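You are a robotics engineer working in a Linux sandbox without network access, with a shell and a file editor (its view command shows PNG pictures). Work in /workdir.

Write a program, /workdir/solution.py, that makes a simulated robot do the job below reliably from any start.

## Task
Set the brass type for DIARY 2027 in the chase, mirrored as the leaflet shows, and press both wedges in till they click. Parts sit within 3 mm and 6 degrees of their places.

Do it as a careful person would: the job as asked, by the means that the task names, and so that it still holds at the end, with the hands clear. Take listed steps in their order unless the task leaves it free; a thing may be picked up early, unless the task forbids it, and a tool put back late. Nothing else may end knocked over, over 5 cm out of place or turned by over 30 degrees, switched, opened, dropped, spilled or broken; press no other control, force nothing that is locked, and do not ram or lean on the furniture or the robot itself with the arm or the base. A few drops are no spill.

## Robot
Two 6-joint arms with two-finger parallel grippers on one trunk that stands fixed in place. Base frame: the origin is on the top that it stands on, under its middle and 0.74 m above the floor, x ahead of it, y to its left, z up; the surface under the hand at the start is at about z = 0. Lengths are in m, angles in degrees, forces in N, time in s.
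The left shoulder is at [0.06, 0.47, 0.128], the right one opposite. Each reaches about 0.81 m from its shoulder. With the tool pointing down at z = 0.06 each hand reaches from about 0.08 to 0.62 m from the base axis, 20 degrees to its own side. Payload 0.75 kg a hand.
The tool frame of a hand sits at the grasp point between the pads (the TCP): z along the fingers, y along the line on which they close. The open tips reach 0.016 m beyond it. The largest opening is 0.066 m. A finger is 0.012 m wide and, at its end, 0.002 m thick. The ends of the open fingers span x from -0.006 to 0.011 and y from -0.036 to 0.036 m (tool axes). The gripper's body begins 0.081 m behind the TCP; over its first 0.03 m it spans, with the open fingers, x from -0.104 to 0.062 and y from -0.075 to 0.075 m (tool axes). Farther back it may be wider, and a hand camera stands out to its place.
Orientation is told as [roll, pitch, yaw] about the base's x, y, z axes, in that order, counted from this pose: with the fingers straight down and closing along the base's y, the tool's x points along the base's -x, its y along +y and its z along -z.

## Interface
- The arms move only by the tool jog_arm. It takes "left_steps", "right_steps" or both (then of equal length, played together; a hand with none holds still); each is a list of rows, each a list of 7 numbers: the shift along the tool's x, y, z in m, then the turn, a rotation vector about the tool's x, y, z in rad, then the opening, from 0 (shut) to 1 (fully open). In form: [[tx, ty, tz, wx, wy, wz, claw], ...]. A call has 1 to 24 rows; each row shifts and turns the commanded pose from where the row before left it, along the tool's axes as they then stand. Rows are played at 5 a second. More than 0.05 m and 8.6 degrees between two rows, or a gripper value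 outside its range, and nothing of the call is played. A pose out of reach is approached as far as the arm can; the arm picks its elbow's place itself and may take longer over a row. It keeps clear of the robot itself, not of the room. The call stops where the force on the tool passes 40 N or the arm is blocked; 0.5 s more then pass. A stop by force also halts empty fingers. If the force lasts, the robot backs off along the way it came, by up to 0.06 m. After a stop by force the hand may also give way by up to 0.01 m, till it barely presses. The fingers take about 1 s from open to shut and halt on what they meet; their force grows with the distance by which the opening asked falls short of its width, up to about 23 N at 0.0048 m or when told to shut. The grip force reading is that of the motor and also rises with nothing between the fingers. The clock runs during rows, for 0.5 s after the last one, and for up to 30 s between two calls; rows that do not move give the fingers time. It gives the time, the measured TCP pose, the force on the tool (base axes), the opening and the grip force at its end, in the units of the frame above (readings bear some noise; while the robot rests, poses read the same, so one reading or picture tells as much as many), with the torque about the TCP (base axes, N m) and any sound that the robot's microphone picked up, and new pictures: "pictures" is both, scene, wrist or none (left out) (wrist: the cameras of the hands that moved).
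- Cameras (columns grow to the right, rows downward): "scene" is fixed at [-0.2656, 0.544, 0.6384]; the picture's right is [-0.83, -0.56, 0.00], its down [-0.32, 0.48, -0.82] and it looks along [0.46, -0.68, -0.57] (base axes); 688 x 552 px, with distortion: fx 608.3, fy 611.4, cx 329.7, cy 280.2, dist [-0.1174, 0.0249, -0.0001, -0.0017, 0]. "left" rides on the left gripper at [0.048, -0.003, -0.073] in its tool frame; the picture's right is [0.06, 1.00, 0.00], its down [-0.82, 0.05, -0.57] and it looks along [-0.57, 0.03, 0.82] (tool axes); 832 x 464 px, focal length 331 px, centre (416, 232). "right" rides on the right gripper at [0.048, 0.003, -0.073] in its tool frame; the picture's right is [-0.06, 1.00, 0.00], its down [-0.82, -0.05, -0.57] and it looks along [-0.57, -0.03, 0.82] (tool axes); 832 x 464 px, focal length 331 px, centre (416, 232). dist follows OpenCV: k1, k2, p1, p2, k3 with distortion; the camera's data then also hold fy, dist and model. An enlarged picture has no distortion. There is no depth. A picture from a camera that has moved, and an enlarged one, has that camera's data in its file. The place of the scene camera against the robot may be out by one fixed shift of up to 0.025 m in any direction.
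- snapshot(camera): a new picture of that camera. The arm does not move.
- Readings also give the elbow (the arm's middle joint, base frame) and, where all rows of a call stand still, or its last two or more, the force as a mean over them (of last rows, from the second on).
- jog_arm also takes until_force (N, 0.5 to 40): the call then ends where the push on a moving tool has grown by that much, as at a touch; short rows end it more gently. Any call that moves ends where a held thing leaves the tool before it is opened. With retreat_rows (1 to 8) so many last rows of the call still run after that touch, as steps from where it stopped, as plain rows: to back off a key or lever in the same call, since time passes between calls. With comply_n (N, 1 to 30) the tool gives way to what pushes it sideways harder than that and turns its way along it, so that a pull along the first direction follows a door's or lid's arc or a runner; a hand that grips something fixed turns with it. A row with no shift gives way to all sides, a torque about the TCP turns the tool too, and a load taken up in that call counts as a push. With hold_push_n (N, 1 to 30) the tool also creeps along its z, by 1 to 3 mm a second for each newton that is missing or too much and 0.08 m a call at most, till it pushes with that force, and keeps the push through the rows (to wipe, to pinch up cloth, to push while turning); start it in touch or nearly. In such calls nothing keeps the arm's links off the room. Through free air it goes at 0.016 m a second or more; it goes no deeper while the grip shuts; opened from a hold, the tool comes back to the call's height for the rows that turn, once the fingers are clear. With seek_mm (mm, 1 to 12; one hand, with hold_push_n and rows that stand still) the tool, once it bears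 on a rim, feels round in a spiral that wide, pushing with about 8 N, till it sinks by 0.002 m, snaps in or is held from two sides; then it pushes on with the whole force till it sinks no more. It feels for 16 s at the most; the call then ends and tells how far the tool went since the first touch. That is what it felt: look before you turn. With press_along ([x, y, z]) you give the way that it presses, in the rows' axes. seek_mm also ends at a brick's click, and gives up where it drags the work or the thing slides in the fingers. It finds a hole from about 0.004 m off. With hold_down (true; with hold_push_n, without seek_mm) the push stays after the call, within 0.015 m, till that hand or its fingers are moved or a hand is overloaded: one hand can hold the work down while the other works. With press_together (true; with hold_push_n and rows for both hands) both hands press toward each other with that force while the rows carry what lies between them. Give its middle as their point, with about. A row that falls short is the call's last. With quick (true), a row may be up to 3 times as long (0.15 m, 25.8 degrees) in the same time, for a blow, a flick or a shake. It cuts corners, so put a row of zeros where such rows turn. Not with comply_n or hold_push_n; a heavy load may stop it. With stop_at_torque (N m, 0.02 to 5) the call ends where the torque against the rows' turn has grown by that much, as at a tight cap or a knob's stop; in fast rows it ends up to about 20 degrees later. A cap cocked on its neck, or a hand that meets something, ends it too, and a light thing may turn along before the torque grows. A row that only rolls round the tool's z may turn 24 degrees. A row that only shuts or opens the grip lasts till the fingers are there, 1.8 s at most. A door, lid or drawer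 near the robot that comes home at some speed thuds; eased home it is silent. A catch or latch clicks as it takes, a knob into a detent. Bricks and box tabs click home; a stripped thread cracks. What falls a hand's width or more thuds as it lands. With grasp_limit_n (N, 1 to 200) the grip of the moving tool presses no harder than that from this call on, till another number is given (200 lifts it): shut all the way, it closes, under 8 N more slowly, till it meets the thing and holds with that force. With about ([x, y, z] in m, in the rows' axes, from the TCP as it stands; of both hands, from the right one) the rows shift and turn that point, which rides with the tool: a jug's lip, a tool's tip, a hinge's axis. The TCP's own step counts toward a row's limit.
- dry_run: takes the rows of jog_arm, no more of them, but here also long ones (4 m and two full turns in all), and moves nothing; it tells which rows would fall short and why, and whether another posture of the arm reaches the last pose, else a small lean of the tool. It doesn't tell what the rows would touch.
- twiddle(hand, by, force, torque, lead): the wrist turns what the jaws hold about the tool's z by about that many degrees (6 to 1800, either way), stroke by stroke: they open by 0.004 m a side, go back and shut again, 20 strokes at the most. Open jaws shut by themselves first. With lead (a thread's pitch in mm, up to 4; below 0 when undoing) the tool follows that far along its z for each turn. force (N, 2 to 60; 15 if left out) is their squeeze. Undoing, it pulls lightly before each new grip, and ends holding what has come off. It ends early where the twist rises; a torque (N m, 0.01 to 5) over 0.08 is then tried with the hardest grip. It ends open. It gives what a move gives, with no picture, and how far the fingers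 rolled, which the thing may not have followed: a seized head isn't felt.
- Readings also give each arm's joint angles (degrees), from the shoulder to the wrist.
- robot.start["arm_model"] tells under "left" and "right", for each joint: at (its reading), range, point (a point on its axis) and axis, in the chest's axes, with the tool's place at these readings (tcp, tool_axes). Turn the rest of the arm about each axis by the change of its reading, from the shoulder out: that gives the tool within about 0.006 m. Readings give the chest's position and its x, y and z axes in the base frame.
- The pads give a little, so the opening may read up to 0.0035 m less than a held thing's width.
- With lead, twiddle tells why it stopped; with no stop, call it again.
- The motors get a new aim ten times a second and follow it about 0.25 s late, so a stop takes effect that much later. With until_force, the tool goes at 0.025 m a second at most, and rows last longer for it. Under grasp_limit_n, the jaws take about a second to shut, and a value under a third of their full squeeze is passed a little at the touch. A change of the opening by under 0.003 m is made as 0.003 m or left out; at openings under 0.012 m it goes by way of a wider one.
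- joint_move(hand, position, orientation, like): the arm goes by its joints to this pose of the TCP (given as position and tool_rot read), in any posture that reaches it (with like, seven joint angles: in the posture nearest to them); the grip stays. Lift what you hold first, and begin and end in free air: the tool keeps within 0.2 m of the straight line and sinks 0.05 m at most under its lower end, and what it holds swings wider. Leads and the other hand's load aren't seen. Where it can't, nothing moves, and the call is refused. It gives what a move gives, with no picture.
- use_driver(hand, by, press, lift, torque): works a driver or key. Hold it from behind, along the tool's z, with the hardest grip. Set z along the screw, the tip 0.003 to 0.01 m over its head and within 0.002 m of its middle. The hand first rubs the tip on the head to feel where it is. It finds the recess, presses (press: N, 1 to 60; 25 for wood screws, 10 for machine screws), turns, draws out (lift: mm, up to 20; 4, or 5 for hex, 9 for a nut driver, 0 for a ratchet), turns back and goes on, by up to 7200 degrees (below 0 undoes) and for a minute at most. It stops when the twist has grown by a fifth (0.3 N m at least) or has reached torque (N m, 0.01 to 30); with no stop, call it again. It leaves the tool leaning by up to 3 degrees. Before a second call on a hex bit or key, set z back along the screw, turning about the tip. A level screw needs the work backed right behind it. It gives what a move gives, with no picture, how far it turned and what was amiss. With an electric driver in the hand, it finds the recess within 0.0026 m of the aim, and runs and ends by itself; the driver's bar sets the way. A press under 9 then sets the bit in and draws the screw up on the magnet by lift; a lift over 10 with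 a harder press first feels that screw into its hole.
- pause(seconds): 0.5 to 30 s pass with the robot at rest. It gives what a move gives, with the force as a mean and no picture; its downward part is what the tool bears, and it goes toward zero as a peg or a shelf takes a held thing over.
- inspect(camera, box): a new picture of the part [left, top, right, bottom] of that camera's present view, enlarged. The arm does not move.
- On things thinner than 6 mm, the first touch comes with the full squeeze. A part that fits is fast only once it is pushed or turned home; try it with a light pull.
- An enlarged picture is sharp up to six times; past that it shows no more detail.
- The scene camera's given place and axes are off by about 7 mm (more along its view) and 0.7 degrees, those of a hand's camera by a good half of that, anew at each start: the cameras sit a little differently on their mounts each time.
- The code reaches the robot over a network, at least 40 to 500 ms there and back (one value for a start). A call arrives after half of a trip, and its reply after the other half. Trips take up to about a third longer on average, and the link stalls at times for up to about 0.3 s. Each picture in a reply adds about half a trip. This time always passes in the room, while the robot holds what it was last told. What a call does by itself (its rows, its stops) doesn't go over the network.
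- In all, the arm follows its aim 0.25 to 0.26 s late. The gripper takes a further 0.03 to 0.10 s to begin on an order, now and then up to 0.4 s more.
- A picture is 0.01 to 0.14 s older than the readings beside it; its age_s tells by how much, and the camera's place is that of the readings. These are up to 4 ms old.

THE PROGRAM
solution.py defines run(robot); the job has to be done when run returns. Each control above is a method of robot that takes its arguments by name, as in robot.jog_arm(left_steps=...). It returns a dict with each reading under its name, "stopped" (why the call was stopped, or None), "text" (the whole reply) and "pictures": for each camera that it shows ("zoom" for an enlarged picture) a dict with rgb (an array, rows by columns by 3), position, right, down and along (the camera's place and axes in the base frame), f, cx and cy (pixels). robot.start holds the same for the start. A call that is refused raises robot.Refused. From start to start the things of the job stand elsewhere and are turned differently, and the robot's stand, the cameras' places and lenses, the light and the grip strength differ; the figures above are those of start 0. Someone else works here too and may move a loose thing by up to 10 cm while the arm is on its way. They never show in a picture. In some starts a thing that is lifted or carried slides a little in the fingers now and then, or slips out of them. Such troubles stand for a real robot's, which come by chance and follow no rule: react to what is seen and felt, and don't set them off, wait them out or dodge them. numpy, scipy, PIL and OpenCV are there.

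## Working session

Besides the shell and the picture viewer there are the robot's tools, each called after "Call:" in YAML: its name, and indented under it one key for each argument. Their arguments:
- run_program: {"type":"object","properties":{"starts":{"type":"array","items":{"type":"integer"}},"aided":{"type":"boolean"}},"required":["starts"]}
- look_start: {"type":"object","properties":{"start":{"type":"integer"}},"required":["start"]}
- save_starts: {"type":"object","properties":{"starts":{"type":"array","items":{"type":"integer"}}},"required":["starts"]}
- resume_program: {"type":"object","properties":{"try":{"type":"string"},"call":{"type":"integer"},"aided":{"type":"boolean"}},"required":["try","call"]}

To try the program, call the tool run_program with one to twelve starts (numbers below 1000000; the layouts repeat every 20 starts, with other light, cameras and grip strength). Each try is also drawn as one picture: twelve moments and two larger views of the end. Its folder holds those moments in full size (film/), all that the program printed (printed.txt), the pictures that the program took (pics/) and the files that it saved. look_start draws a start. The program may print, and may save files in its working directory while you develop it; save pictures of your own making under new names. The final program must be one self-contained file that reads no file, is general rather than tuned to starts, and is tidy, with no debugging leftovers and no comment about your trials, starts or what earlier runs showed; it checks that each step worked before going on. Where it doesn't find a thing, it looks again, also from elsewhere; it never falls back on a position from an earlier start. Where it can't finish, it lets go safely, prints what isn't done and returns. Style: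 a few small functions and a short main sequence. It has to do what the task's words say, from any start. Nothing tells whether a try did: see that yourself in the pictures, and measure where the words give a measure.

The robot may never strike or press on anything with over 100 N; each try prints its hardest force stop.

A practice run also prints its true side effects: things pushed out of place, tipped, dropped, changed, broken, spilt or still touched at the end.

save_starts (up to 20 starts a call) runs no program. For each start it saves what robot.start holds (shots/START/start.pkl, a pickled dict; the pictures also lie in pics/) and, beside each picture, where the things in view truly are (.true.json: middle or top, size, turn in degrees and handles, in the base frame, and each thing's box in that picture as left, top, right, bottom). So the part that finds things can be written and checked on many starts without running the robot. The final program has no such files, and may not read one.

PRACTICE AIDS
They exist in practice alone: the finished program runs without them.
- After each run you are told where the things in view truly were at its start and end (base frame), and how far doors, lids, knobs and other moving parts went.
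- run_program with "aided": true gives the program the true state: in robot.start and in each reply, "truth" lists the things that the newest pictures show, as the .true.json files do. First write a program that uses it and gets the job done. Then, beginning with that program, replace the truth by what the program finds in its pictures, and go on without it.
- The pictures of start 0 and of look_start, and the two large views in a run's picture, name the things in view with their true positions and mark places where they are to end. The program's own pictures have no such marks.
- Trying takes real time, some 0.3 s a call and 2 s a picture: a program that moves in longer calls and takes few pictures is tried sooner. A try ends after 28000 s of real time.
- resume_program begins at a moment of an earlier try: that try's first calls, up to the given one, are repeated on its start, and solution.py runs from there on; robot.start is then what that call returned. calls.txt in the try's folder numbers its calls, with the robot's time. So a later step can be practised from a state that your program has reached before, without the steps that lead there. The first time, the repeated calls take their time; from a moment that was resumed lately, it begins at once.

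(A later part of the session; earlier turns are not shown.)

```bash
cd /workdir && cp -r parts dev/parts_v4 && cat parts/00_head.py parts/10_geometry.py && cut -c1-200 parts/15_faces.py && cat parts/20_shapes.py parts/30_fit.py
```

```text
"""Sets DIARY 2027 in the chase and locks both lines with their wedges."""
import collections
import contextlib
import functools
import itertools
from types import SimpleNamespace

import cv2
import numpy as np
from numpy.linalg import norm
from scipy.optimize import least_squares
from scipy.spatial import ConvexHull
from scipy.spatial.transform import Rotation


# ---------------------------------------------------------------- geometry

MM = 1e-3
DEG = np.pi / 180
X, Y, Z = np.eye(3)


def pose(rotation=np.eye(3), position=(0, 0, 0)):
    matrix = np.zeros(np.shape(rotation)[:-2] + (4, 4))
    matrix[..., :3, :3], matrix[..., :3, 3], matrix[..., 3, 3] = rotation, position, 1
    return matrix


def rotation_of(vector):
    return cv2.Rodrigues(np.asarray(vector, float))[0]


def vector_of(matrix):
    return Rotation.from_matrix(matrix[:3, :3]).as_rotvec()


def shift(x=0.0, y=0.0, z=0.0):
    return pose(position=(x, y, z))


def turn(axis, angle):
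    return pose(rotation_of(axis * angle))


def inverse(matrix):
    return np.linalg.inv(matrix)


def apply(matrix, points):
    return np.asarray(points) @ matrix[:3, :3].T + matrix[:3, 3]


def nudge(matrix, step):
    """Shifts a pose by step[:3] and turns it about its own origin by step[3:]."""
    return pose(rotation_of(step[3:]) @ matrix[:3, :3], matrix[:3, 3] + step[:3])


def step_between(a, b):
    return np.r_[b[:3, 3] - a[:3, 3], vector_of(b @ inverse(a))]


def gap_between(a, b):
    step = step_between(a, b)
    return norm(step[:3]), norm(step[3:])


def unit(vectors):
    return vectors / np.maximum(norm(vectors, axis=-1, keepdims=True), 1e-12)


def heading(matrix):
    return np.arctan2(matrix[1, 0], matrix[0, 0])


def corners(low, high):
    return np.array(list(itertools.product(*zip(low, high))))


# ---------------------------------------------------------------- the type faces

# Outlines of the mirrored faces in tenths of a millimetre; a slash begins a counter.
FACES = {
    "D": "91,93 1,93 -23,91 -48,84 -60,77 -71,68 -81,54 -87,35 -91,16 -91,-11 -88,-30 -84,-47 -77,-60 -65,-74 "
         "-50,-84 -24,-92 -1,-93 91,-93 90,-83 68,-79 67,-73 68,79 91,83 / 25,79 24,-77 5,-78 -13,-77 -27,-70 "
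         "-34,-62 -41,-48 -47,-17 -47,11 -42,35 -34,57 -21,70 -4,77",
    "I": "-40,93 -40,83 -19,80 -19,-79 -40,-83 -40,-93 40,-93 40,-83 19,-79 19,79 40,83 40,93",
    "A": "-18,93 -78,-78 -91,-83 -91,-93 -16,-93 -16,-83 -35,-79 -19,-31 43,-31 61,-80 39,-83 39,-93 91,-93 91,-83 "
         "78,-79 18,93 / 12,65 39,-15 -12,-16",
    "R": "91,93 49,93 -10,93 -33,87 -43,82 -53,74 -59,64 -63,48 -62,29 -60,19 -57,12 -48,0 -29,-11 -63,-64 -72,-77 "
         "-91,-83 -91,-93 -37,-93 10,-15 28,-15 29,-79 8,-83 8,-93 89,-93 88,-83 69,-79 69,78 90,82 / -11,73 6,78 "
         "29,77 29,1 -1,2 -12,6 -18,13 -21,22 -23,34 -22,57 -18,67",
    "Y": "-86,93 -85,83 -69,80 -62,66 -58,57 -55,51 -21,-20 -21,-79 -48,-83 -47,-93 43,-93 43,-83 17,-79 17,-20 "
         "67,79 85,83 86,93 1,93 1,83 22,80 -14,2 -50,79 -30,83 -29,93",
    "2": "66,88 24,93 -12,92 -35,87 -48,81 -61,71 -68,57 -69,41 -66,25 -58,10 -43,-5 39,-62 -73,-62 -74,-93 73,-93 "
         "74,-67 17,-21 -3,-2 -14,17 -18,31 -19,43 -18,56 -12,69 -2,76 10,80 28,79 42,74 50,49 66,45",
    "0": "0,93 -16,92 -31,87 -44,80 -55,70 -63,57 -69,38 -74,5 -71,-28 -66,-48 -60,-63 -51,-75 -38,-84 -24,-90 "
         "-5,-93 17,-91 31,-87 44,-80 55,-70 63,-56 69,-38 74,-5 72,21 69,40 63,57 55,70 45,80 32,88 17,92 / 0,80 "
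         "7,79 14,73 20,59 23,29 24,-8 22,-41 18,-65 10,-78 -1,-80 -7,-78 -13,-72 -20,-54 -23,-22 -23,18 -21,45 "
         "-16,67 -8,78",
    "7": "-73,93 -73,82 16,-93 57,-93 -39,63 51,62 59,39 73,39 73,93",
    "E": "-70,93 -70,45 -58,43 -57,51 -54,77 -24,78 16,78 16,10 -29,10 -33,30 -45,30 -45,-28 -33,-27 -29,-6 16,-6 "
         "16,-77 -12,-78 -61,-77 -63,-70 -69,-41 -81,-41 -79,-93 81,-93 81,-83 59,-79 58,80 80,83 81,93",
    "P": "-15,92 -31,90 -47,86 -55,81 -65,74 -71,64 -76,48 -76,27 -71,8 -62,-5 -50,-14 -34,-18 -19,-21 11,-20 11,-79 "
         "-18,-83 -18,-93 73,-93 74,-83 53,-79 53,79 75,82 76,90 / -18,75 -6,77 11,77 11,-4 -9,-4 -18,-1 -26,5 "
         "-31,15 -34,36 -32,57 -27,68",
    "6": "-60,88 -60,45 -45,45 -39,71 -18,80 -4,78 7,71 15,57 22,36 25,14 2,19 -20,20 -41,15 -57,7 -67,-4 -73,-23 "
         "-73,-47 -68,-63 -59,-76 -51,-81 -41,-87 -25,-92 3,-93 17,-91 32,-86 47,-77 56,-67 65,-51 71,-33 73,-11 "
         "73,11 70,30 63,50 54,65 44,74 30,84 14,90 -2,93 -20,93 / 24,0 24,-30 21,-49 16,-65 11,-73 4,-79 -6,-80 "
         "-14,-77 -21,-70 -25,-49 -25,-26 -21,-10 -14,-2 -5,3 9,3",
}


# ---------------------------------------------------------------- shapes

ANY = np.zeros(3)
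DARKER = np.array([-0.4, -0.4, -0.2])
LESS_RED = np.array([-1.0, 1.0, 0.0])
CHASE_HALF = np.array([70.5, 48, 10]) * MM
CHASE_BARS = np.array([(-70.5, -54.5, -48, 48), (54.5, 70.5, -48, 48), (-54.5, 54.5, -48, -36),
                       (-54.5, 54.5, -10, 10), (-54.5, 54.5, 36, 48)]) * MM
SLOT_END, SLOT_SIDE, SLOT_FLOOR, RIM = 54.5 * MM, 23 * MM, 10 * MM, 20 * MM


def edge_rows(a, b, left, right, outline, crease, length, weight=1.0):
    """Cuts an edge into short pieces.

    Seen from outside, the face with the normal `left` lies to the left of a -> b. `outline` and
    `crease` say how the colour changes on leaving that face, when one face or both are in view.
    """
    a, b = np.asarray(a, float), np.asarray(b, float)
    count = max(1, round(norm(b - a) / length))
    along = (b - a) / count
    return [np.r_[a + along * (k + 0.5), along, left, right, outline, crease, weight * min(1, norm(along) / length)]
            for k in range(count)]


def ring(points):
    return zip(points, np.roll(points, -1, 0))


def rectangle(x0, x1, y0, y1, z):
    return np.array([[x0, y0, z], [x1, y0, z], [x1, y1, z], [x0, y1, z]])


def flat_edges(points, contrast, length, weight=1.0):
    return [row for a, b in ring(points) for row in edge_rows(a, b, Z, Z, contrast, contrast, length, weight)]


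def chase_shape():
    """The top of the chase: two end bars, three long bars and the HEAD label."""
    bevel = np.array([1, -1, 1, -1]) * 0.45 * MM
    rows = flat_edges(rectangle(-30, 30, 37, 47, 20.1) * MM, LESS_RED, 5 * MM)
    for bar in CHASE_BARS:
        rows += flat_edges(rectangle(*bar + bevel, RIM), DARKER, 7 * MM)
    return SimpleNamespace(edges=np.array(rows), faint=0.02, slack=0.2 * MM)


def solid_edges(points, outline, crease, length, weight=1.0):
    """The edges of the convex body that has these corners."""
    hull = ConvexHull(points)
    normals = hull.equations[:, :3]
    rows = []
    for face, others in enumerate(hull.neighbors):
        for k, other in enumerate(others):
            if other > face and normals[face] @ normals[other] < 0.999:
                a, b = points[np.delete(hull.simplices[face], k)]
                if np.cross(normals[face], b - a) @ (points[hull.simplices[face, k]] - a) < 0:
                    a, b = b, a
                rows += edge_rows(a, b, normals[face], normals[other], outline, crease, length, weight)
    return rows


def type_shape(name):
    rings = [np.array([point.split(",") for point in text.split()], float) / 10 for text in FACES[name].split("/")]
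    half = np.array([round(np.ptp(rings[0][:, 0]) * 2) / 4 + 1.5, 12.5, 11.5]) * MM
    face, shoulder = 11.5 * MM, 10 * MM
    rows = []
    for a, b in itertools.chain(*[ring(points * MM) for points in rings]):
        wall = unit(np.cross(np.r_[b - a, 0], Z))
        rows += edge_rows(np.r_[a, face], np.r_[b, face], Z, wall, DARKER, DARKER, 3 * MM)
        rows += edge_rows(np.r_[b, shoulder], np.r_[a, shoulder], wall, wall, DARKER, DARKER, 3 * MM, 0.3)
    x, y = half[:2]
    body = np.r_[rectangle(-x, x, -y, y, shoulder - 0.2 * MM), rectangle(-x, x, -y, y, -10.7 * MM)]
    rows += solid_edges(body, ANY, ANY, 4 * MM, 0.6)
    turns = [0, np.pi] if name in "I0" else [0]
    return SimpleNamespace(edges=np.array(rows), faint=0.03, slack=0.16 * MM, half=half, rings=rings,
                           twins=[turn(Z, angle) for angle in turns], core=(body[4] + 0.4 * MM, body[2] - 0.4 * MM))


def quad_shape():
    half = np.array([12, 12.5, 10]) * MM
    rows = solid_edges(corners(-half, half), ANY, ANY, 4 * MM)
    return SimpleNamespace(edges=np.array(rows), faint=0.008, slack=0.2 * MM, half=half,
                           twins=[np.eye(4)] + [turn(axis, np.pi) for axis in (X, Y, Z)])


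def wedge_shape():
    body = np.r_[rectangle(-7, 7, -12.5, 12.5, 13), rectangle(-7, 7, -12.5, 12.5, -6),
                 rectangle(-3.5, 3.5, -11.65, 11.65, -13)] * MM
    edges = np.array(solid_edges(body, LESS_RED, ANY, 2.5 * MM))
    return SimpleNamespace(edges=edges, faint=0.02, slack=0.12 * MM, half=np.array([7, 12.5, 13]) * MM,
                           twins=[np.eye(4), turn(Z, np.pi)])


def finger_shape(opening):
    """The outline of both fingertips as a hand's camera sees it, about the middle of the tips."""
    outline = np.array([[-14.1, 2.5, -25], [-5.1, 0, 0], [5.1, 0, 0], [5.1, 1.5, 0], [8.9, 10.5, -20]]) * MM
    rows = []
    for side in (1, -1):
        points = (outline + [0, opening / 2 - 0.15 * MM, 0]) * [1, side, 1]
        for a, b, weight in zip(points, points[1:], (0.5, 2, 2, 0.2)):
            rows += edge_rows(a, b, X - Z, X - Z, side * DARKER, side * DARKER, 2 * MM, weight)
    return SimpleNamespace(edges=np.array(rows), faint=0.05, slack=0.1 * MM)


SHAPES = {name: type_shape(name) for name in FACES}
SHAPES.update(quad=quad_shape(), wedge=wedge_shape(), chase=chase_shape(), brass=SimpleNamespace(half=np.full(3, 13 * MM)))


# ---------------------------------------------------------------- fitting shapes to pictures

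class View:
    """A hand camera's picture, its colours as log ratios, and that camera's pose in the base frame."""

    def __init__(self, picture, camera):
        self.rgb, self.f, self.camera = picture["rgb"], picture["f"], camera
        self.centre = np.array([picture["cx"], picture["cy"]]) - 0.5
        self.smooth = cv2.GaussianBlur(self.rgb.astype(np.float32), (0, 0), 0.7)
        self.log = np.log(self.smooth + 20)
        self.free = np.ones(self.rgb.shape[:2], np.uint8)
        ratios = -np.diff(np.log(cv2.GaussianBlur(self.smooth, (0, 0), 0.7) + 8), axis=2)
        neutral = (np.abs(ratios).max(2) < 0.22) & (self.smooth[..., 1] > 65)
        cast = np.median(ratios[neutral][::7], axis=0) if neutral.sum() > 3000 else 0
        self.redness, self.yellowness = np.moveaxis(ratios - cast, 2, 0)
        self.grey = np.maximum(np.abs(self.redness), np.abs(self.yellowness)) < 0.2

    def pixel(self, points):
        """Pixels of points that are given in the camera's frame."""
        return points[..., :2] / np.maximum(points[..., 2:], 1e-4) * self.f + self.centre

    def on_plane(self, pixels, height):
        flat = (np.asarray(pixels, float) - self.centre) / self.f
        rays = np.concatenate([flat, np.ones_like(flat[..., :1])], -1) @ self.camera[:3, :3].T
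        eye = self.camera[:3, 3]
        return eye + rays * (height - eye[2]) / np.minimum(rays[..., 2:], -1e-3)

    def shows(self, spot, radius):
        """Tells whether a cube about a point of the base frame is all in the free part of the picture."""
        pixels = self.pixel(apply(inverse(self.camera), spot + corners([-radius] * 3, [radius] * 3)))
        return sample(self.free, np.clip(pixels, -9, 9999), cv2.INTER_NEAREST).all()

    def hide(self, points):
        outline = cv2.convexHull(self.pixel(points).astype(np.int32))
        cv2.fillConvexPoly(self.free, outline, 0)


def sample(image, pixels, mode=cv2.INTER_LINEAR):
    grid = pixels.reshape(len(pixels), -1, 2).astype(np.float32)
    return cv2.remap(image, grid, None, mode).reshape(pixels.shape[:-1] + image.shape[2:])


def behind(points, box):
    """Tells which points of the camera's frame lie behind a box (pose, low, high)."""
    to_box = inverse(box[0])
    eye = to_box[:3, 3]
    rays = apply(to_box, points) - eye + 1e-12
    crossings = np.array([(box[1] - eye) / rays, (box[2] - eye) / rays])
    enter, leave = crossings.min(0).max(1), crossings.max(0).min(1)
    return (enter < leave) & (enter < 1) & (leave > 0)


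def visible_edges(view, shape, place, boxes):
    """Gives the middles, picture tangents, expected contrasts and weights of the edges in view."""
    middle, along, left, right, outline, crease = shape.edges[:, :18].reshape(-1, 6, 3).transpose(1, 0, 2)
    sight = unit(inverse(place)[:3, 3] - middle)
    sees_left, sees_right = (left * sight).sum(1) > 0.03, (right * sight).sum(1) > 0.03
    contrast = np.where((sees_left & sees_right)[:, None], crease, outline * np.where(sees_left, 1, -1)[:, None])
    points = apply(place, middle)
    tangent = view.pixel(apply(place, middle + along / 2)) - view.pixel(apply(place, middle - along / 2))
    keep = (sees_left | sees_right) & (points[:, 2] > 0.02) & (norm(tangent, axis=1) > 0.4)
    keep &= sample(view.free, view.pixel(points), cv2.INTER_NEAREST) > 0
    for box in list(boxes) + ([(place, *shape.core)] if hasattr(shape, "core") else []):
        keep &= ~behind(points, box)
    return points[keep], tangent[keep], contrast[keep], shape.edges[keep, 18]


def edge_peaks(view, pixels, tangent, normal, contrast, reach, faint):
    """Looks across each edge for the steps in the picture that could be it."""
    pitch = max(0.5, reach / 30)
    across = np.arange(-int(reach / pitch) - 3, int(reach / pitch) + 4) * pitch
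    grid = (pixels[:, None, None] + across[:, None, None] * normal[:, None, None]
            + np.linspace(-0.42, 0.42, 7)[:, None] * tangent[:, None, None])
    light = ((sample(view.smooth, grid) + 20) ** 2).mean(2)
    slope = np.gradient(light, pitch, axis=1) / cv2.blur(2 * light, (int(14 / pitch) | 1, 1))
    slope -= 0.7 * cv2.blur(slope, (int(12 / pitch) | 1, 1))
    energy = cv2.GaussianBlur((slope ** 2).mean(2), (int(4 / pitch) | 1, 1), 1 / pitch)
    signed = np.maximum((slope * contrast[:, None]).sum(2), 0)
    response = np.where(contrast.any(1)[:, None], signed, np.sqrt(energy))
    clear = cv2.erode(sample(view.free, grid, cv2.INTER_NEAREST).min(2), np.ones((1, 7), np.uint8))
    before, here, after = response[:, :-2], response[:, 1:-1], response[:, 2:]
    strength = here / (here + faint) * ((here > before) & (here >= after)) * clear[:, 1:-1]
    offset = across[1:-1] + pitch * 0.5 * (before - after) / np.minimum(before - 2 * here + after, -1e-9)
    best = np.argsort(-strength, axis=1)[:, :5]
    return np.take_along_axis(offset, best, 1), np.take_along_axis(strength, best, 1) ** 2


def consensus(offset, strength, weight, jacobian, prior, pull, reach, floor, tries):
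    """Finds, from many starts, the step of the pose that puts most edges on a peak."""
    rng = np.random.default_rng(0)
    spread = np.linalg.inv(prior + jacobian.T @ jacobian / len(jacobian) / (0.35 * reach) ** 2 * 3)
    steps = rng.multivariate_normal(np.zeros(6), spread, tries, method="cholesky")
    steps[0] = 0
    outer = (jacobian[:, :, None] * jacobian[:, None]).reshape(-1, 36)
    for width in np.geomspace(max(0.3 * reach, floor), floor, 7).tolist() + [floor] * 2:
        miss = offset - (steps @ jacobian.T)[..., None]
        fit = strength / (1 + (miss / width) ** 2) ** 2
        pick = fit.argmax(2)
        trust = fit.max(2) * weight / width ** 2
        aim = offset[np.arange(len(offset)), pick]
        information = (trust @ outer).reshape(-1, 6, 6) + prior
        steps = np.linalg.solve(information, ((trust * aim) @ jacobian + prior @ pull)[..., None])[..., 0]
    support = (fit.max(2) * weight).sum(1)
    best = np.argmax(support - 0.5 * np.einsum("mi,ij,mj->m", steps - pull, prior, steps - pull))
    return steps[best], support[best], information[best]


def fit_shape(view, shape, guess, reach=3 * MM, spread=(10 * MM, 6 * DEG), boxes=(), tries=24):
    """Refines the pose of a shape in the camera's frame until its edges lie on those in the picture."""
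    prior = np.diag(1 / np.repeat(spread, 3) ** 2) if np.size(spread) == 2 else spread
    found = SimpleNamespace(pose=guess, score=0.0, seen=0.0, information=prior)
    for reach in (reach, max(reach / 3, 0.8 * MM), 0.6 * MM):
        points, tangent, contrast, weight = visible_edges(view, shape, found.pose, boxes)
        if len(points) < 8:
            found.score = 0.0
            break
        normal = unit(tangent[:, ::-1] * [-1, 1])
        scale = view.f / points[:, 2].mean()
        pixels = max(reach * scale, 3.0)
        offset, strength = edge_peaks(view, view.pixel(points), tangent, normal, contrast, pixels, shape.faint)
        slope = np.c_[normal, -(normal * points[:, :2]).sum(1) / points[:, 2]] * view.f / points[:, 2:]
        jacobian = np.c_[slope, np.cross(points - found.pose[:3, 3], slope)]
        step, support, found.information = consensus(
            offset, strength, weight, jacobian, prior, step_between(found.pose, guess),
            pixels, max(1.0, shape.slack * scale), tries)
        found.pose, found.score, found.seen = nudge(found.pose, step), support / weight.sum(), weight.sum()
        tries = max(1, tries // 4)
    return found
```

```bash
cd /workdir && cat parts/40_kinematics.py parts/45_room.py parts/50_arm.py
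```

```text
# ---------------------------------------------------------------- kinematics

UPPER_ARM, KINK, FOREARM, WRIST = np.hypot(0.3, 0.06), np.arctan2(0.06, 0.3), 0.3, 0.1997
JOINT_LOW = np.radians([-150, -95, 31, -110, 14, -168])
JOINT_HIGH = np.radians([150, 66, 168, 110, 121, 168])
JOINT_STIFFNESS = np.array([200, 200, 200, 60, 100, 60])
DOWN = np.diag([-1.0, 1.0, -1.0])
FULL_OPENING = 66 * MM
TIP = shift(3.5 * MM, 0, 15.7 * MM)


def spin(axis, angles):
    """Rotation matrices about one of the three axes, for an array of angles."""
    i, j = (axis + 1) % 3, (axis + 2) % 3
    matrices = np.zeros(np.shape(angles) + (3, 3))
    matrices[..., axis, axis] = 1
    matrices[..., i, i] = matrices[..., j, j] = np.cos(angles)
    matrices[..., j, i] = np.sin(angles)
    matrices[..., i, j] = -np.sin(angles)
    return matrices


def forward(joints, shoulder):
    """Gives the tool's pose and the elbow's position."""
    q = np.moveaxis(joints, -1, 0)
    elbow = shoulder + (spin(2, q[0]) @ spin(1, q[1] + KINK))[..., 2] * UPPER_ARM
    forearm = spin(2, q[0]) @ spin(1, q[1] + q[2])
    axes = forearm @ spin(2, q[3]) @ spin(1, q[4]) @ spin(2, q[5])
    return pose(axes, elbow + forearm[..., 2] * FOREARM + axes[..., 2] * WRIST), elbow


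def backward(tool, shoulder):
    """Gives the joints for a tool pose; out of reach, the elbow comes out straight."""
    x, y, z = np.moveaxis(tool[..., :3, 3] - WRIST * tool[..., :3, 2] - shoulder, -1, 0)
    bend = np.arccos(np.clip((x * x + y * y + z * z - UPPER_ARM ** 2 - FOREARM ** 2) / (2 * UPPER_ARM * FOREARM), -1, 1))
    lean = np.arctan2(np.hypot(x, y), z) - np.arctan2(FOREARM * np.sin(bend), UPPER_ARM + FOREARM * np.cos(bend))
    waist = np.arctan2(y, x)
    m = np.swapaxes(spin(2, waist) @ spin(1, lean + bend), -1, -2) @ tool[..., :3, :3]
    return np.stack([waist, lean - KINK, bend + KINK, np.arctan2(m[..., 1, 2], m[..., 0, 2]),
                     np.arccos(np.clip(m[..., 2, 2], -1, 1)), np.arctan2(m[..., 2, 1], -m[..., 2, 0])], -1)


def leeway(joints):
    """The angle that is left to the nearest joint limit."""
    return np.minimum(joints - JOINT_LOW, JOINT_HIGH - joints).min(-1)


def eased(count):
    return (1 - np.cos(np.linspace(0, np.pi, count + 1)[1:])) / 2


# ---------------------------------------------------------------- keeping clear of things

def block(frame, half, radius=0.0):
    """An obstacle: a box about a pose, rounded off by a radius."""
    return SimpleNamespace(pose=frame, half=np.array(half, float), radius=radius)


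def fixtures():
    """The table, the post in the middle of the robot and the two arm bases."""
    blocks = [block(shift(0.3, 0, -0.5), [1, 1, 0.5]), block(shift(0, 0, 0.03), [0, 0, 0.045], 0.047),
              block(shift(0, 0, 0.1) @ turn(Y, -18 * DEG) @ shift(z=0.3), [0, 0, 0.3], 0.03)]
    for y in (0.47, -0.47):
        blocks += [block(shift(0.06, y, 0.06), [0, 0, 0.06], 0.065), block(shift(0.06, y), [0, 0, 0], 0.09)]
    return blocks


def base_margins():
    """The space round the arm bases into which the robot may refuse to move a hand."""
    return [block(shift(0.072, y), [0.079, 0.089, 0.084], 0.016) for y in (0.47, -0.47)]


def finger_section(height):
    """How far a finger extends along x and y, at a height above its end (mm)."""
    return (-5.1 - 0.36 * height, 5.1 + 0.19 * height), (0.1 * height, min(1.5 + 0.5 * height, 42))


def balls_in(low, high, radius):
    axes = [np.linspace(a + radius, b - radius, int((b - a) / radius / 1.8) + 1) for a, b in zip(low, high)]
    return [[*centre, radius + 4] for centre in itertools.product(*axes)]


@functools.lru_cache
def hand_balls(opening):
    """Balls (x, y, z, radius) that fill the hand, in the grip's frame."""
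    balls = (balls_in([-33, -75, -130], [27, 75, -95], 14) + balls_in([-107, -38, -155], [-25, 38, -97], 14)
             + balls_in([22, -24, -130], [59, 24, -86], 12) + [[0, 0, z, 42] for z in (-150, -185, -216)])
    for height in (0, 3, 6, 10, 15, 20, 26, 33, 41, 50, 60, 72, 85):
        (x0, x1), (y0, y1) = finger_section(height)
        radius = 0.12 * height
        for x, y, side in itertools.product(np.linspace(x0 + radius, x1 - radius, 3), (y0 + radius, y1 - radius), (1, -1)):
            balls.append([x, side * (opening / MM / 2 + y), -height, radius])
    return np.array(balls) * MM


def distances(points, radii, blocks, far=30 * MM):
    """How far each ball is from the nearest block, up to `far`."""
    nearest = np.full(points.shape[:-1], far)
    radii = np.broadcast_to(radii, nearest.shape)
    low, high = points.reshape(-1, 3).min(0), points.reshape(-1, 3).max(0)
    for item in blocks:
        extent = np.abs(item.pose[:3, :3]) @ item.half + item.radius + far
        centre = item.pose[:3, 3]
        if np.all(centre + extent + radii.max() > low) and np.all(centre - extent - radii.max() < high):
            near = points[..., 2] - radii < centre[2] + extent[2]
            outside = np.abs((points[near] - centre) @ item.pose[:3, :3]) - item.half
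            distance = norm(np.maximum(outside, 0), axis=1) + np.minimum(outside.max(1), 0)
            nearest[near] = np.minimum(nearest[near], distance - item.radius - radii[near])
    return nearest


def hand_clearance(grips, opening, blocks, load=np.zeros((0, 4))):
    balls = np.r_[hand_balls(opening), load]
    points = balls[:, :3] @ np.swapaxes(grips[:, :3, :3], 1, 2) + grips[:, None, :3, 3]
    return distances(points, balls[:, 3], blocks).min(1)


def forearm_clearance(arm, joints, blocks):
    tools, elbows = forward(joints + arm.offsets, arm.shoulder)
    wrists = tools[:, :3, 3] - WRIST * tools[:, :3, 2]
    return distances(np.linspace(elbows, wrists, 6), 0.04, blocks).min(0)


def clearance(arm, joints, blocks):
    load = np.zeros((0, 4))
    if arm.held:
        half = SHAPES[arm.held.name].half
        load = np.c_[apply(arm.in_hand, corners(-half, half)), np.full(8, 2 * MM)]
    return np.minimum(hand_clearance(arm.grip(joints), arm.opening, blocks, load), forearm_clearance(arm, joints, blocks))


def route(arm, goal, blocks):
    """Gives joint angles to sweep through, ending at the goal, that keep the arm clear."""
    start = arm.joints
    margins = np.minimum(clearance(arm, np.array([start, goal]), blocks) - 2 * MM, 15 * MM)

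    def passable(way):
        path = np.concatenate([np.linspace(a, b, int(np.abs(b - a).max() / (2.5 * DEG)) + 3)
                               for a, b in zip([start] + way, way)])
        spots = arm.grip(path)[:, :3, 3]
        needed = np.min([margin + 0.1 * norm(spots - end, axis=1) for margin, end in zip(margins, spots[[0, -1]])], 0)
        return (leeway(path).min() > min(0, *leeway(path[[0, -1]])) - 2 * DEG
                and np.all(clearance(arm, path, blocks) >= np.minimum(needed, 15 * MM)))

    def ways():
        yield [goal]
        for rise in (0.03, 0.06, 0.1, 0.15):
            lifted = [arm.solve(shift(z=rise) @ arm.grip(joints)) for joints in (start, goal)]
            yield [(start + goal + lifted[0] + lifted[1]) / 4 - [0, rise, 0, 0, 0, 0], goal]
            yield lifted + [goal]
        rng = np.random.default_rng(0)
        for scale in np.linspace(0.1, 0.5, 200):
            yield [start + (goal - start) * part + rng.normal(0, scale, 6) for part in (0.2, 0.8)] + [goal]

    for way in ways():
        if passable(way):
            return way
    raise Trouble(f"no clear way for the {arm.name} arm")


# ---------------------------------------------------------------- the arms

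USUAL_LAG = np.radians([[0.2, 2.0, 0.8, 0.3, 0.3, 0.3], [-0.2, 0.3, -0.25, -0.3, -0.3, -0.3]])


class Trouble(Exception):
    """A step did not go as planned."""


def tool_steps(joints, shoulder):
    """The shifts and turns, in the tool's axes, that lead through a list of joint angles."""
    tools = forward(joints, shoulder)[0]
    return np.array([np.r_[step[:3, 3], vector_of(step)] for step in inverse(tools[:-1]) @ tools[1:]])


class Arm:
    """One arm. Its poses are those of the grip: the middle between the ends of the two fingers."""

    def __init__(self, robot, name):
        self.robot, self.name, self.side = robot, name, 1 if name == "left" else -1
        self.shoulder = np.array([0.06, 0.47 * self.side, 0.128])
        self.offsets, self.tip = np.zeros(6), TIP
        self.lag, self.barred = USUAL_LAG.copy(), []
        self.opening, self.held, self.synced, self.clicks = FULL_OPENING, None, False, 0
        self.read(robot.start)
        self.command = self.joints.copy()
        picture = robot.start["pictures"][name]
        axes = np.c_[picture["right"], picture["down"], picture["along"]]
        self.mount = inverse(self.grip()) @ pose(Rotation.from_matrix(axes).as_matrix(), picture["position"])
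        self.focal, self.frame = picture["f"], np.array(picture["rgb"].shape[1::-1])

    def read(self, reply):
        self.reply = reply
        axes = Rotation.from_euler("xyz", reply[self.name + "_tool_rot"], degrees=True).as_matrix() @ DOWN
        self.joints = backward(pose(axes, reply[self.name + "_position"]), self.shoulder)
        self.width = reply[self.name + "_grip_width"]
        self.force = np.array(reply.get(self.name + "_mean force", reply[self.name + "_force"]))
        self.clicks += any(sound in str(reply.get("heard")) for sound in ("snap", "click"))

    def grip(self, joints=None):
        return forward((self.joints if joints is None else joints) + self.offsets, self.shoulder)[0] @ self.tip

    def solve(self, grip):
        return backward(grip @ inverse(self.tip), self.shoulder) - self.offsets

    def spare(self, joints):
        """The angle that is left to the joint limits, and to postures that the arm has failed to reach."""
        return np.min([leeway(joints)] + [np.abs(joints - other).max(-1) - 8 * DEG for other in self.barred], 0)

    def allowed(self, grips, opening):
        """Asks the robot whether it would take the grip through these poses, coming from above."""
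        way_in = np.linspace(self.command, self.solve(shift(z=50 * MM) @ grips[0]), 8)
        rows = np.insert(tool_steps(np.r_[way_in, self.solve(grips)], self.shoulder), 6, opening / FULL_OPENING, axis=1)
        with contextlib.suppress(self.robot.Refused):
            return "fall short" not in self.robot.dry_run(**{self.name + "_steps": rows.tolist()})["text"]

    def sync(self):
        """Makes the commanded pose known again by a joint move to a pose just above the present one."""
        joints = np.clip(self.joints - [0, 2 * DEG, 0, 0, 0, 0], JOINT_LOW, JOINT_HIGH)
        tool = forward(joints, self.shoulder)[0]
        like = np.insert(np.degrees(joints) * [-self.side, 1, 1, -self.side, 1, -self.side], 2, 0)
        angles = Rotation.from_matrix(tool[:3, :3] @ DOWN).as_euler("xyz", degrees=True)
        with contextlib.suppress(self.robot.Refused):
            self.read(self.robot.joint_move(hand=self.name, position=tool[:3, 3].tolist(), orientation=angles.tolist(),
                                            like=like.tolist()))
            self.command, self.synced = joints, not self.reply["stopped"]

    def play(self, commands):
        """Sends commanded joint angles as rows of tool steps."""
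        rows = []
        for aim in commands:
            count = int((np.abs(aim - self.command) / np.radians([3, 3, 3.5, 6, 6, 8])).max()) + 1
            while True:
                steps = tool_steps(np.linspace(self.command, aim, count + 1), self.shoulder)
                if norm(steps[:, :3], axis=1).max() < 0.048 and norm(steps[:, 3:], axis=1).max() < 8.4 * DEG:
                    break
                count += 1
            rows += steps.tolist()
            self.command = aim
        rows = [row + [self.opening / FULL_OPENING] for row in rows + [[0.0] * 6] * 2]
        for part in np.array_split(rows, (len(rows) + 23) // 24):
            self.read(self.robot.jog_arm(**{self.name + "_steps": part.tolist()}))
            short = "out of reach" in self.reply["text"]
            if short:
                self.barred.append(self.command)
            if short or self.reply["stopped"]:
                self.command, self.synced, self.lag = self.joints - USUAL_LAG[1], False, USUAL_LAG.copy()
                raise Trouble(f"the {self.name} arm did not get there: {self.reply['stopped'] or 'out of reach'}")

    def follow(self, path, free=True):
        """Moves through joint angles, leading each joint by the lag that it shows in free air."""
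        commands, command, last, sense = [], self.command, self.joints, np.full(6, -1)
        for joints in path:
            moves = np.abs(joints - last) > 0.025 * DEG
            sense = np.where(moves, joints > last, sense)
            command = np.where(moves, joints - self.lag[sense, range(6)], command)
            last = np.where(moves, joints, last)
            commands.append(command)
        self.play(commands)
        for joint in np.flatnonzero((sense >= 0) & free):
            self.lag[sense[joint], joint] = self.joints[joint] - self.command[joint]
        self.lag = np.clip(self.lag, USUAL_LAG - 2 * DEG, USUAL_LAG + 2 * DEG)

    def sweep(self, goal, pace=1.0):
        """Goes straight through joint space, starting and ending gently."""
        gap = goal - self.joints
        rows = max((np.abs(gap) / np.radians([2, 2, 2.3, 4, 4, 5])).max() / pace, 1)
        self.follow(self.joints + eased(int(np.ceil(rows)))[:, None] * gap)

    def slide(self, goal, stride=8 * MM, free=True):
        """Moves the grip along a straight line."""
        start = self.grip()
        step = step_between(start, goal)
        count = int(np.ceil(max(norm(step[:3]) / stride, norm(step[3:]) / (3 * DEG), 1)))
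        self.follow(self.solve(np.array([nudge(start, step * part) for part in eased(count)])), free=free)

    def settle(self, goal, tolerance=1.2 * MM):
        """Slides to a pose and corrects what the joints' friction leaves over."""
        for _ in range(5):
            self.slide(goal)
            if norm(step_between(self.grip(), goal) * [1, 1, 0.7, 0.02, 0.02, 0.03]) < tolerance:
                break

    def push(self, grip, force):
        """Loads the soft joints so that the grip, resting on something in this pose, pushes with a force."""
        joints = self.solve(grip)
        torques = (self.grip(joints + 1e-4 * np.eye(6))[:, :3, 3] - grip[:3, 3]) @ force / 1e-4
        self.play([joints - self.lag[np.int32(torques > 0), range(6)] + torques / JOINT_STIFFNESS])

    def open(self, opening):
        if opening != self.opening:
            self.opening = opening
            self.play([])

    def look(self, zoom=1, middle=(416, 116)):
        if zoom == 1:
            picture = self.robot.snapshot(camera=self.name)["pictures"][self.name]
        else:
            size = np.rint(self.frame / zoom)
            low = np.rint(np.clip(np.array(middle) - size / 2, 0, self.frame - size))
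            picture = self.robot.inspect(camera=self.name, box=np.r_[low, low + size].astype(int).tolist())
            picture = picture["pictures"]["zoom"]
        view = View(picture, self.grip() @ self.mount)
        view.arm, view.joints, view.width = self, self.joints, self.width
        self.orient(view)
        return view

    def orient(self, view):
        """Gives a view its camera's pose and blanks the fingers, by the present calibration."""
        view.camera = self.grip(view.joints) @ self.mount
        view.free[:] = 1
        finger = np.array([[x, y, -height] for height in (0, 70) for x, y in itertools.product(*finger_section(height))])
        finger = (finger[:, None] + corners([-0.5, -0.3, 0], [0.5, 0.5, 0.5])).reshape(-1, 3) * MM
        for side in (1, -1):
            view.hide(apply(inverse(self.mount), (finger + Y * view.width / 2) * [1, side, 1]))

    def aimed(self, target, distance, axes, row=90):
        """The grip's poses, one for each set of axes, that have a target in the free part of the picture."""
        sight = unit(np.array([0, row - self.frame[1] / 2, self.focal])) * distance
        return pose(axes, target - axes @ apply(self.mount, sight))
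```

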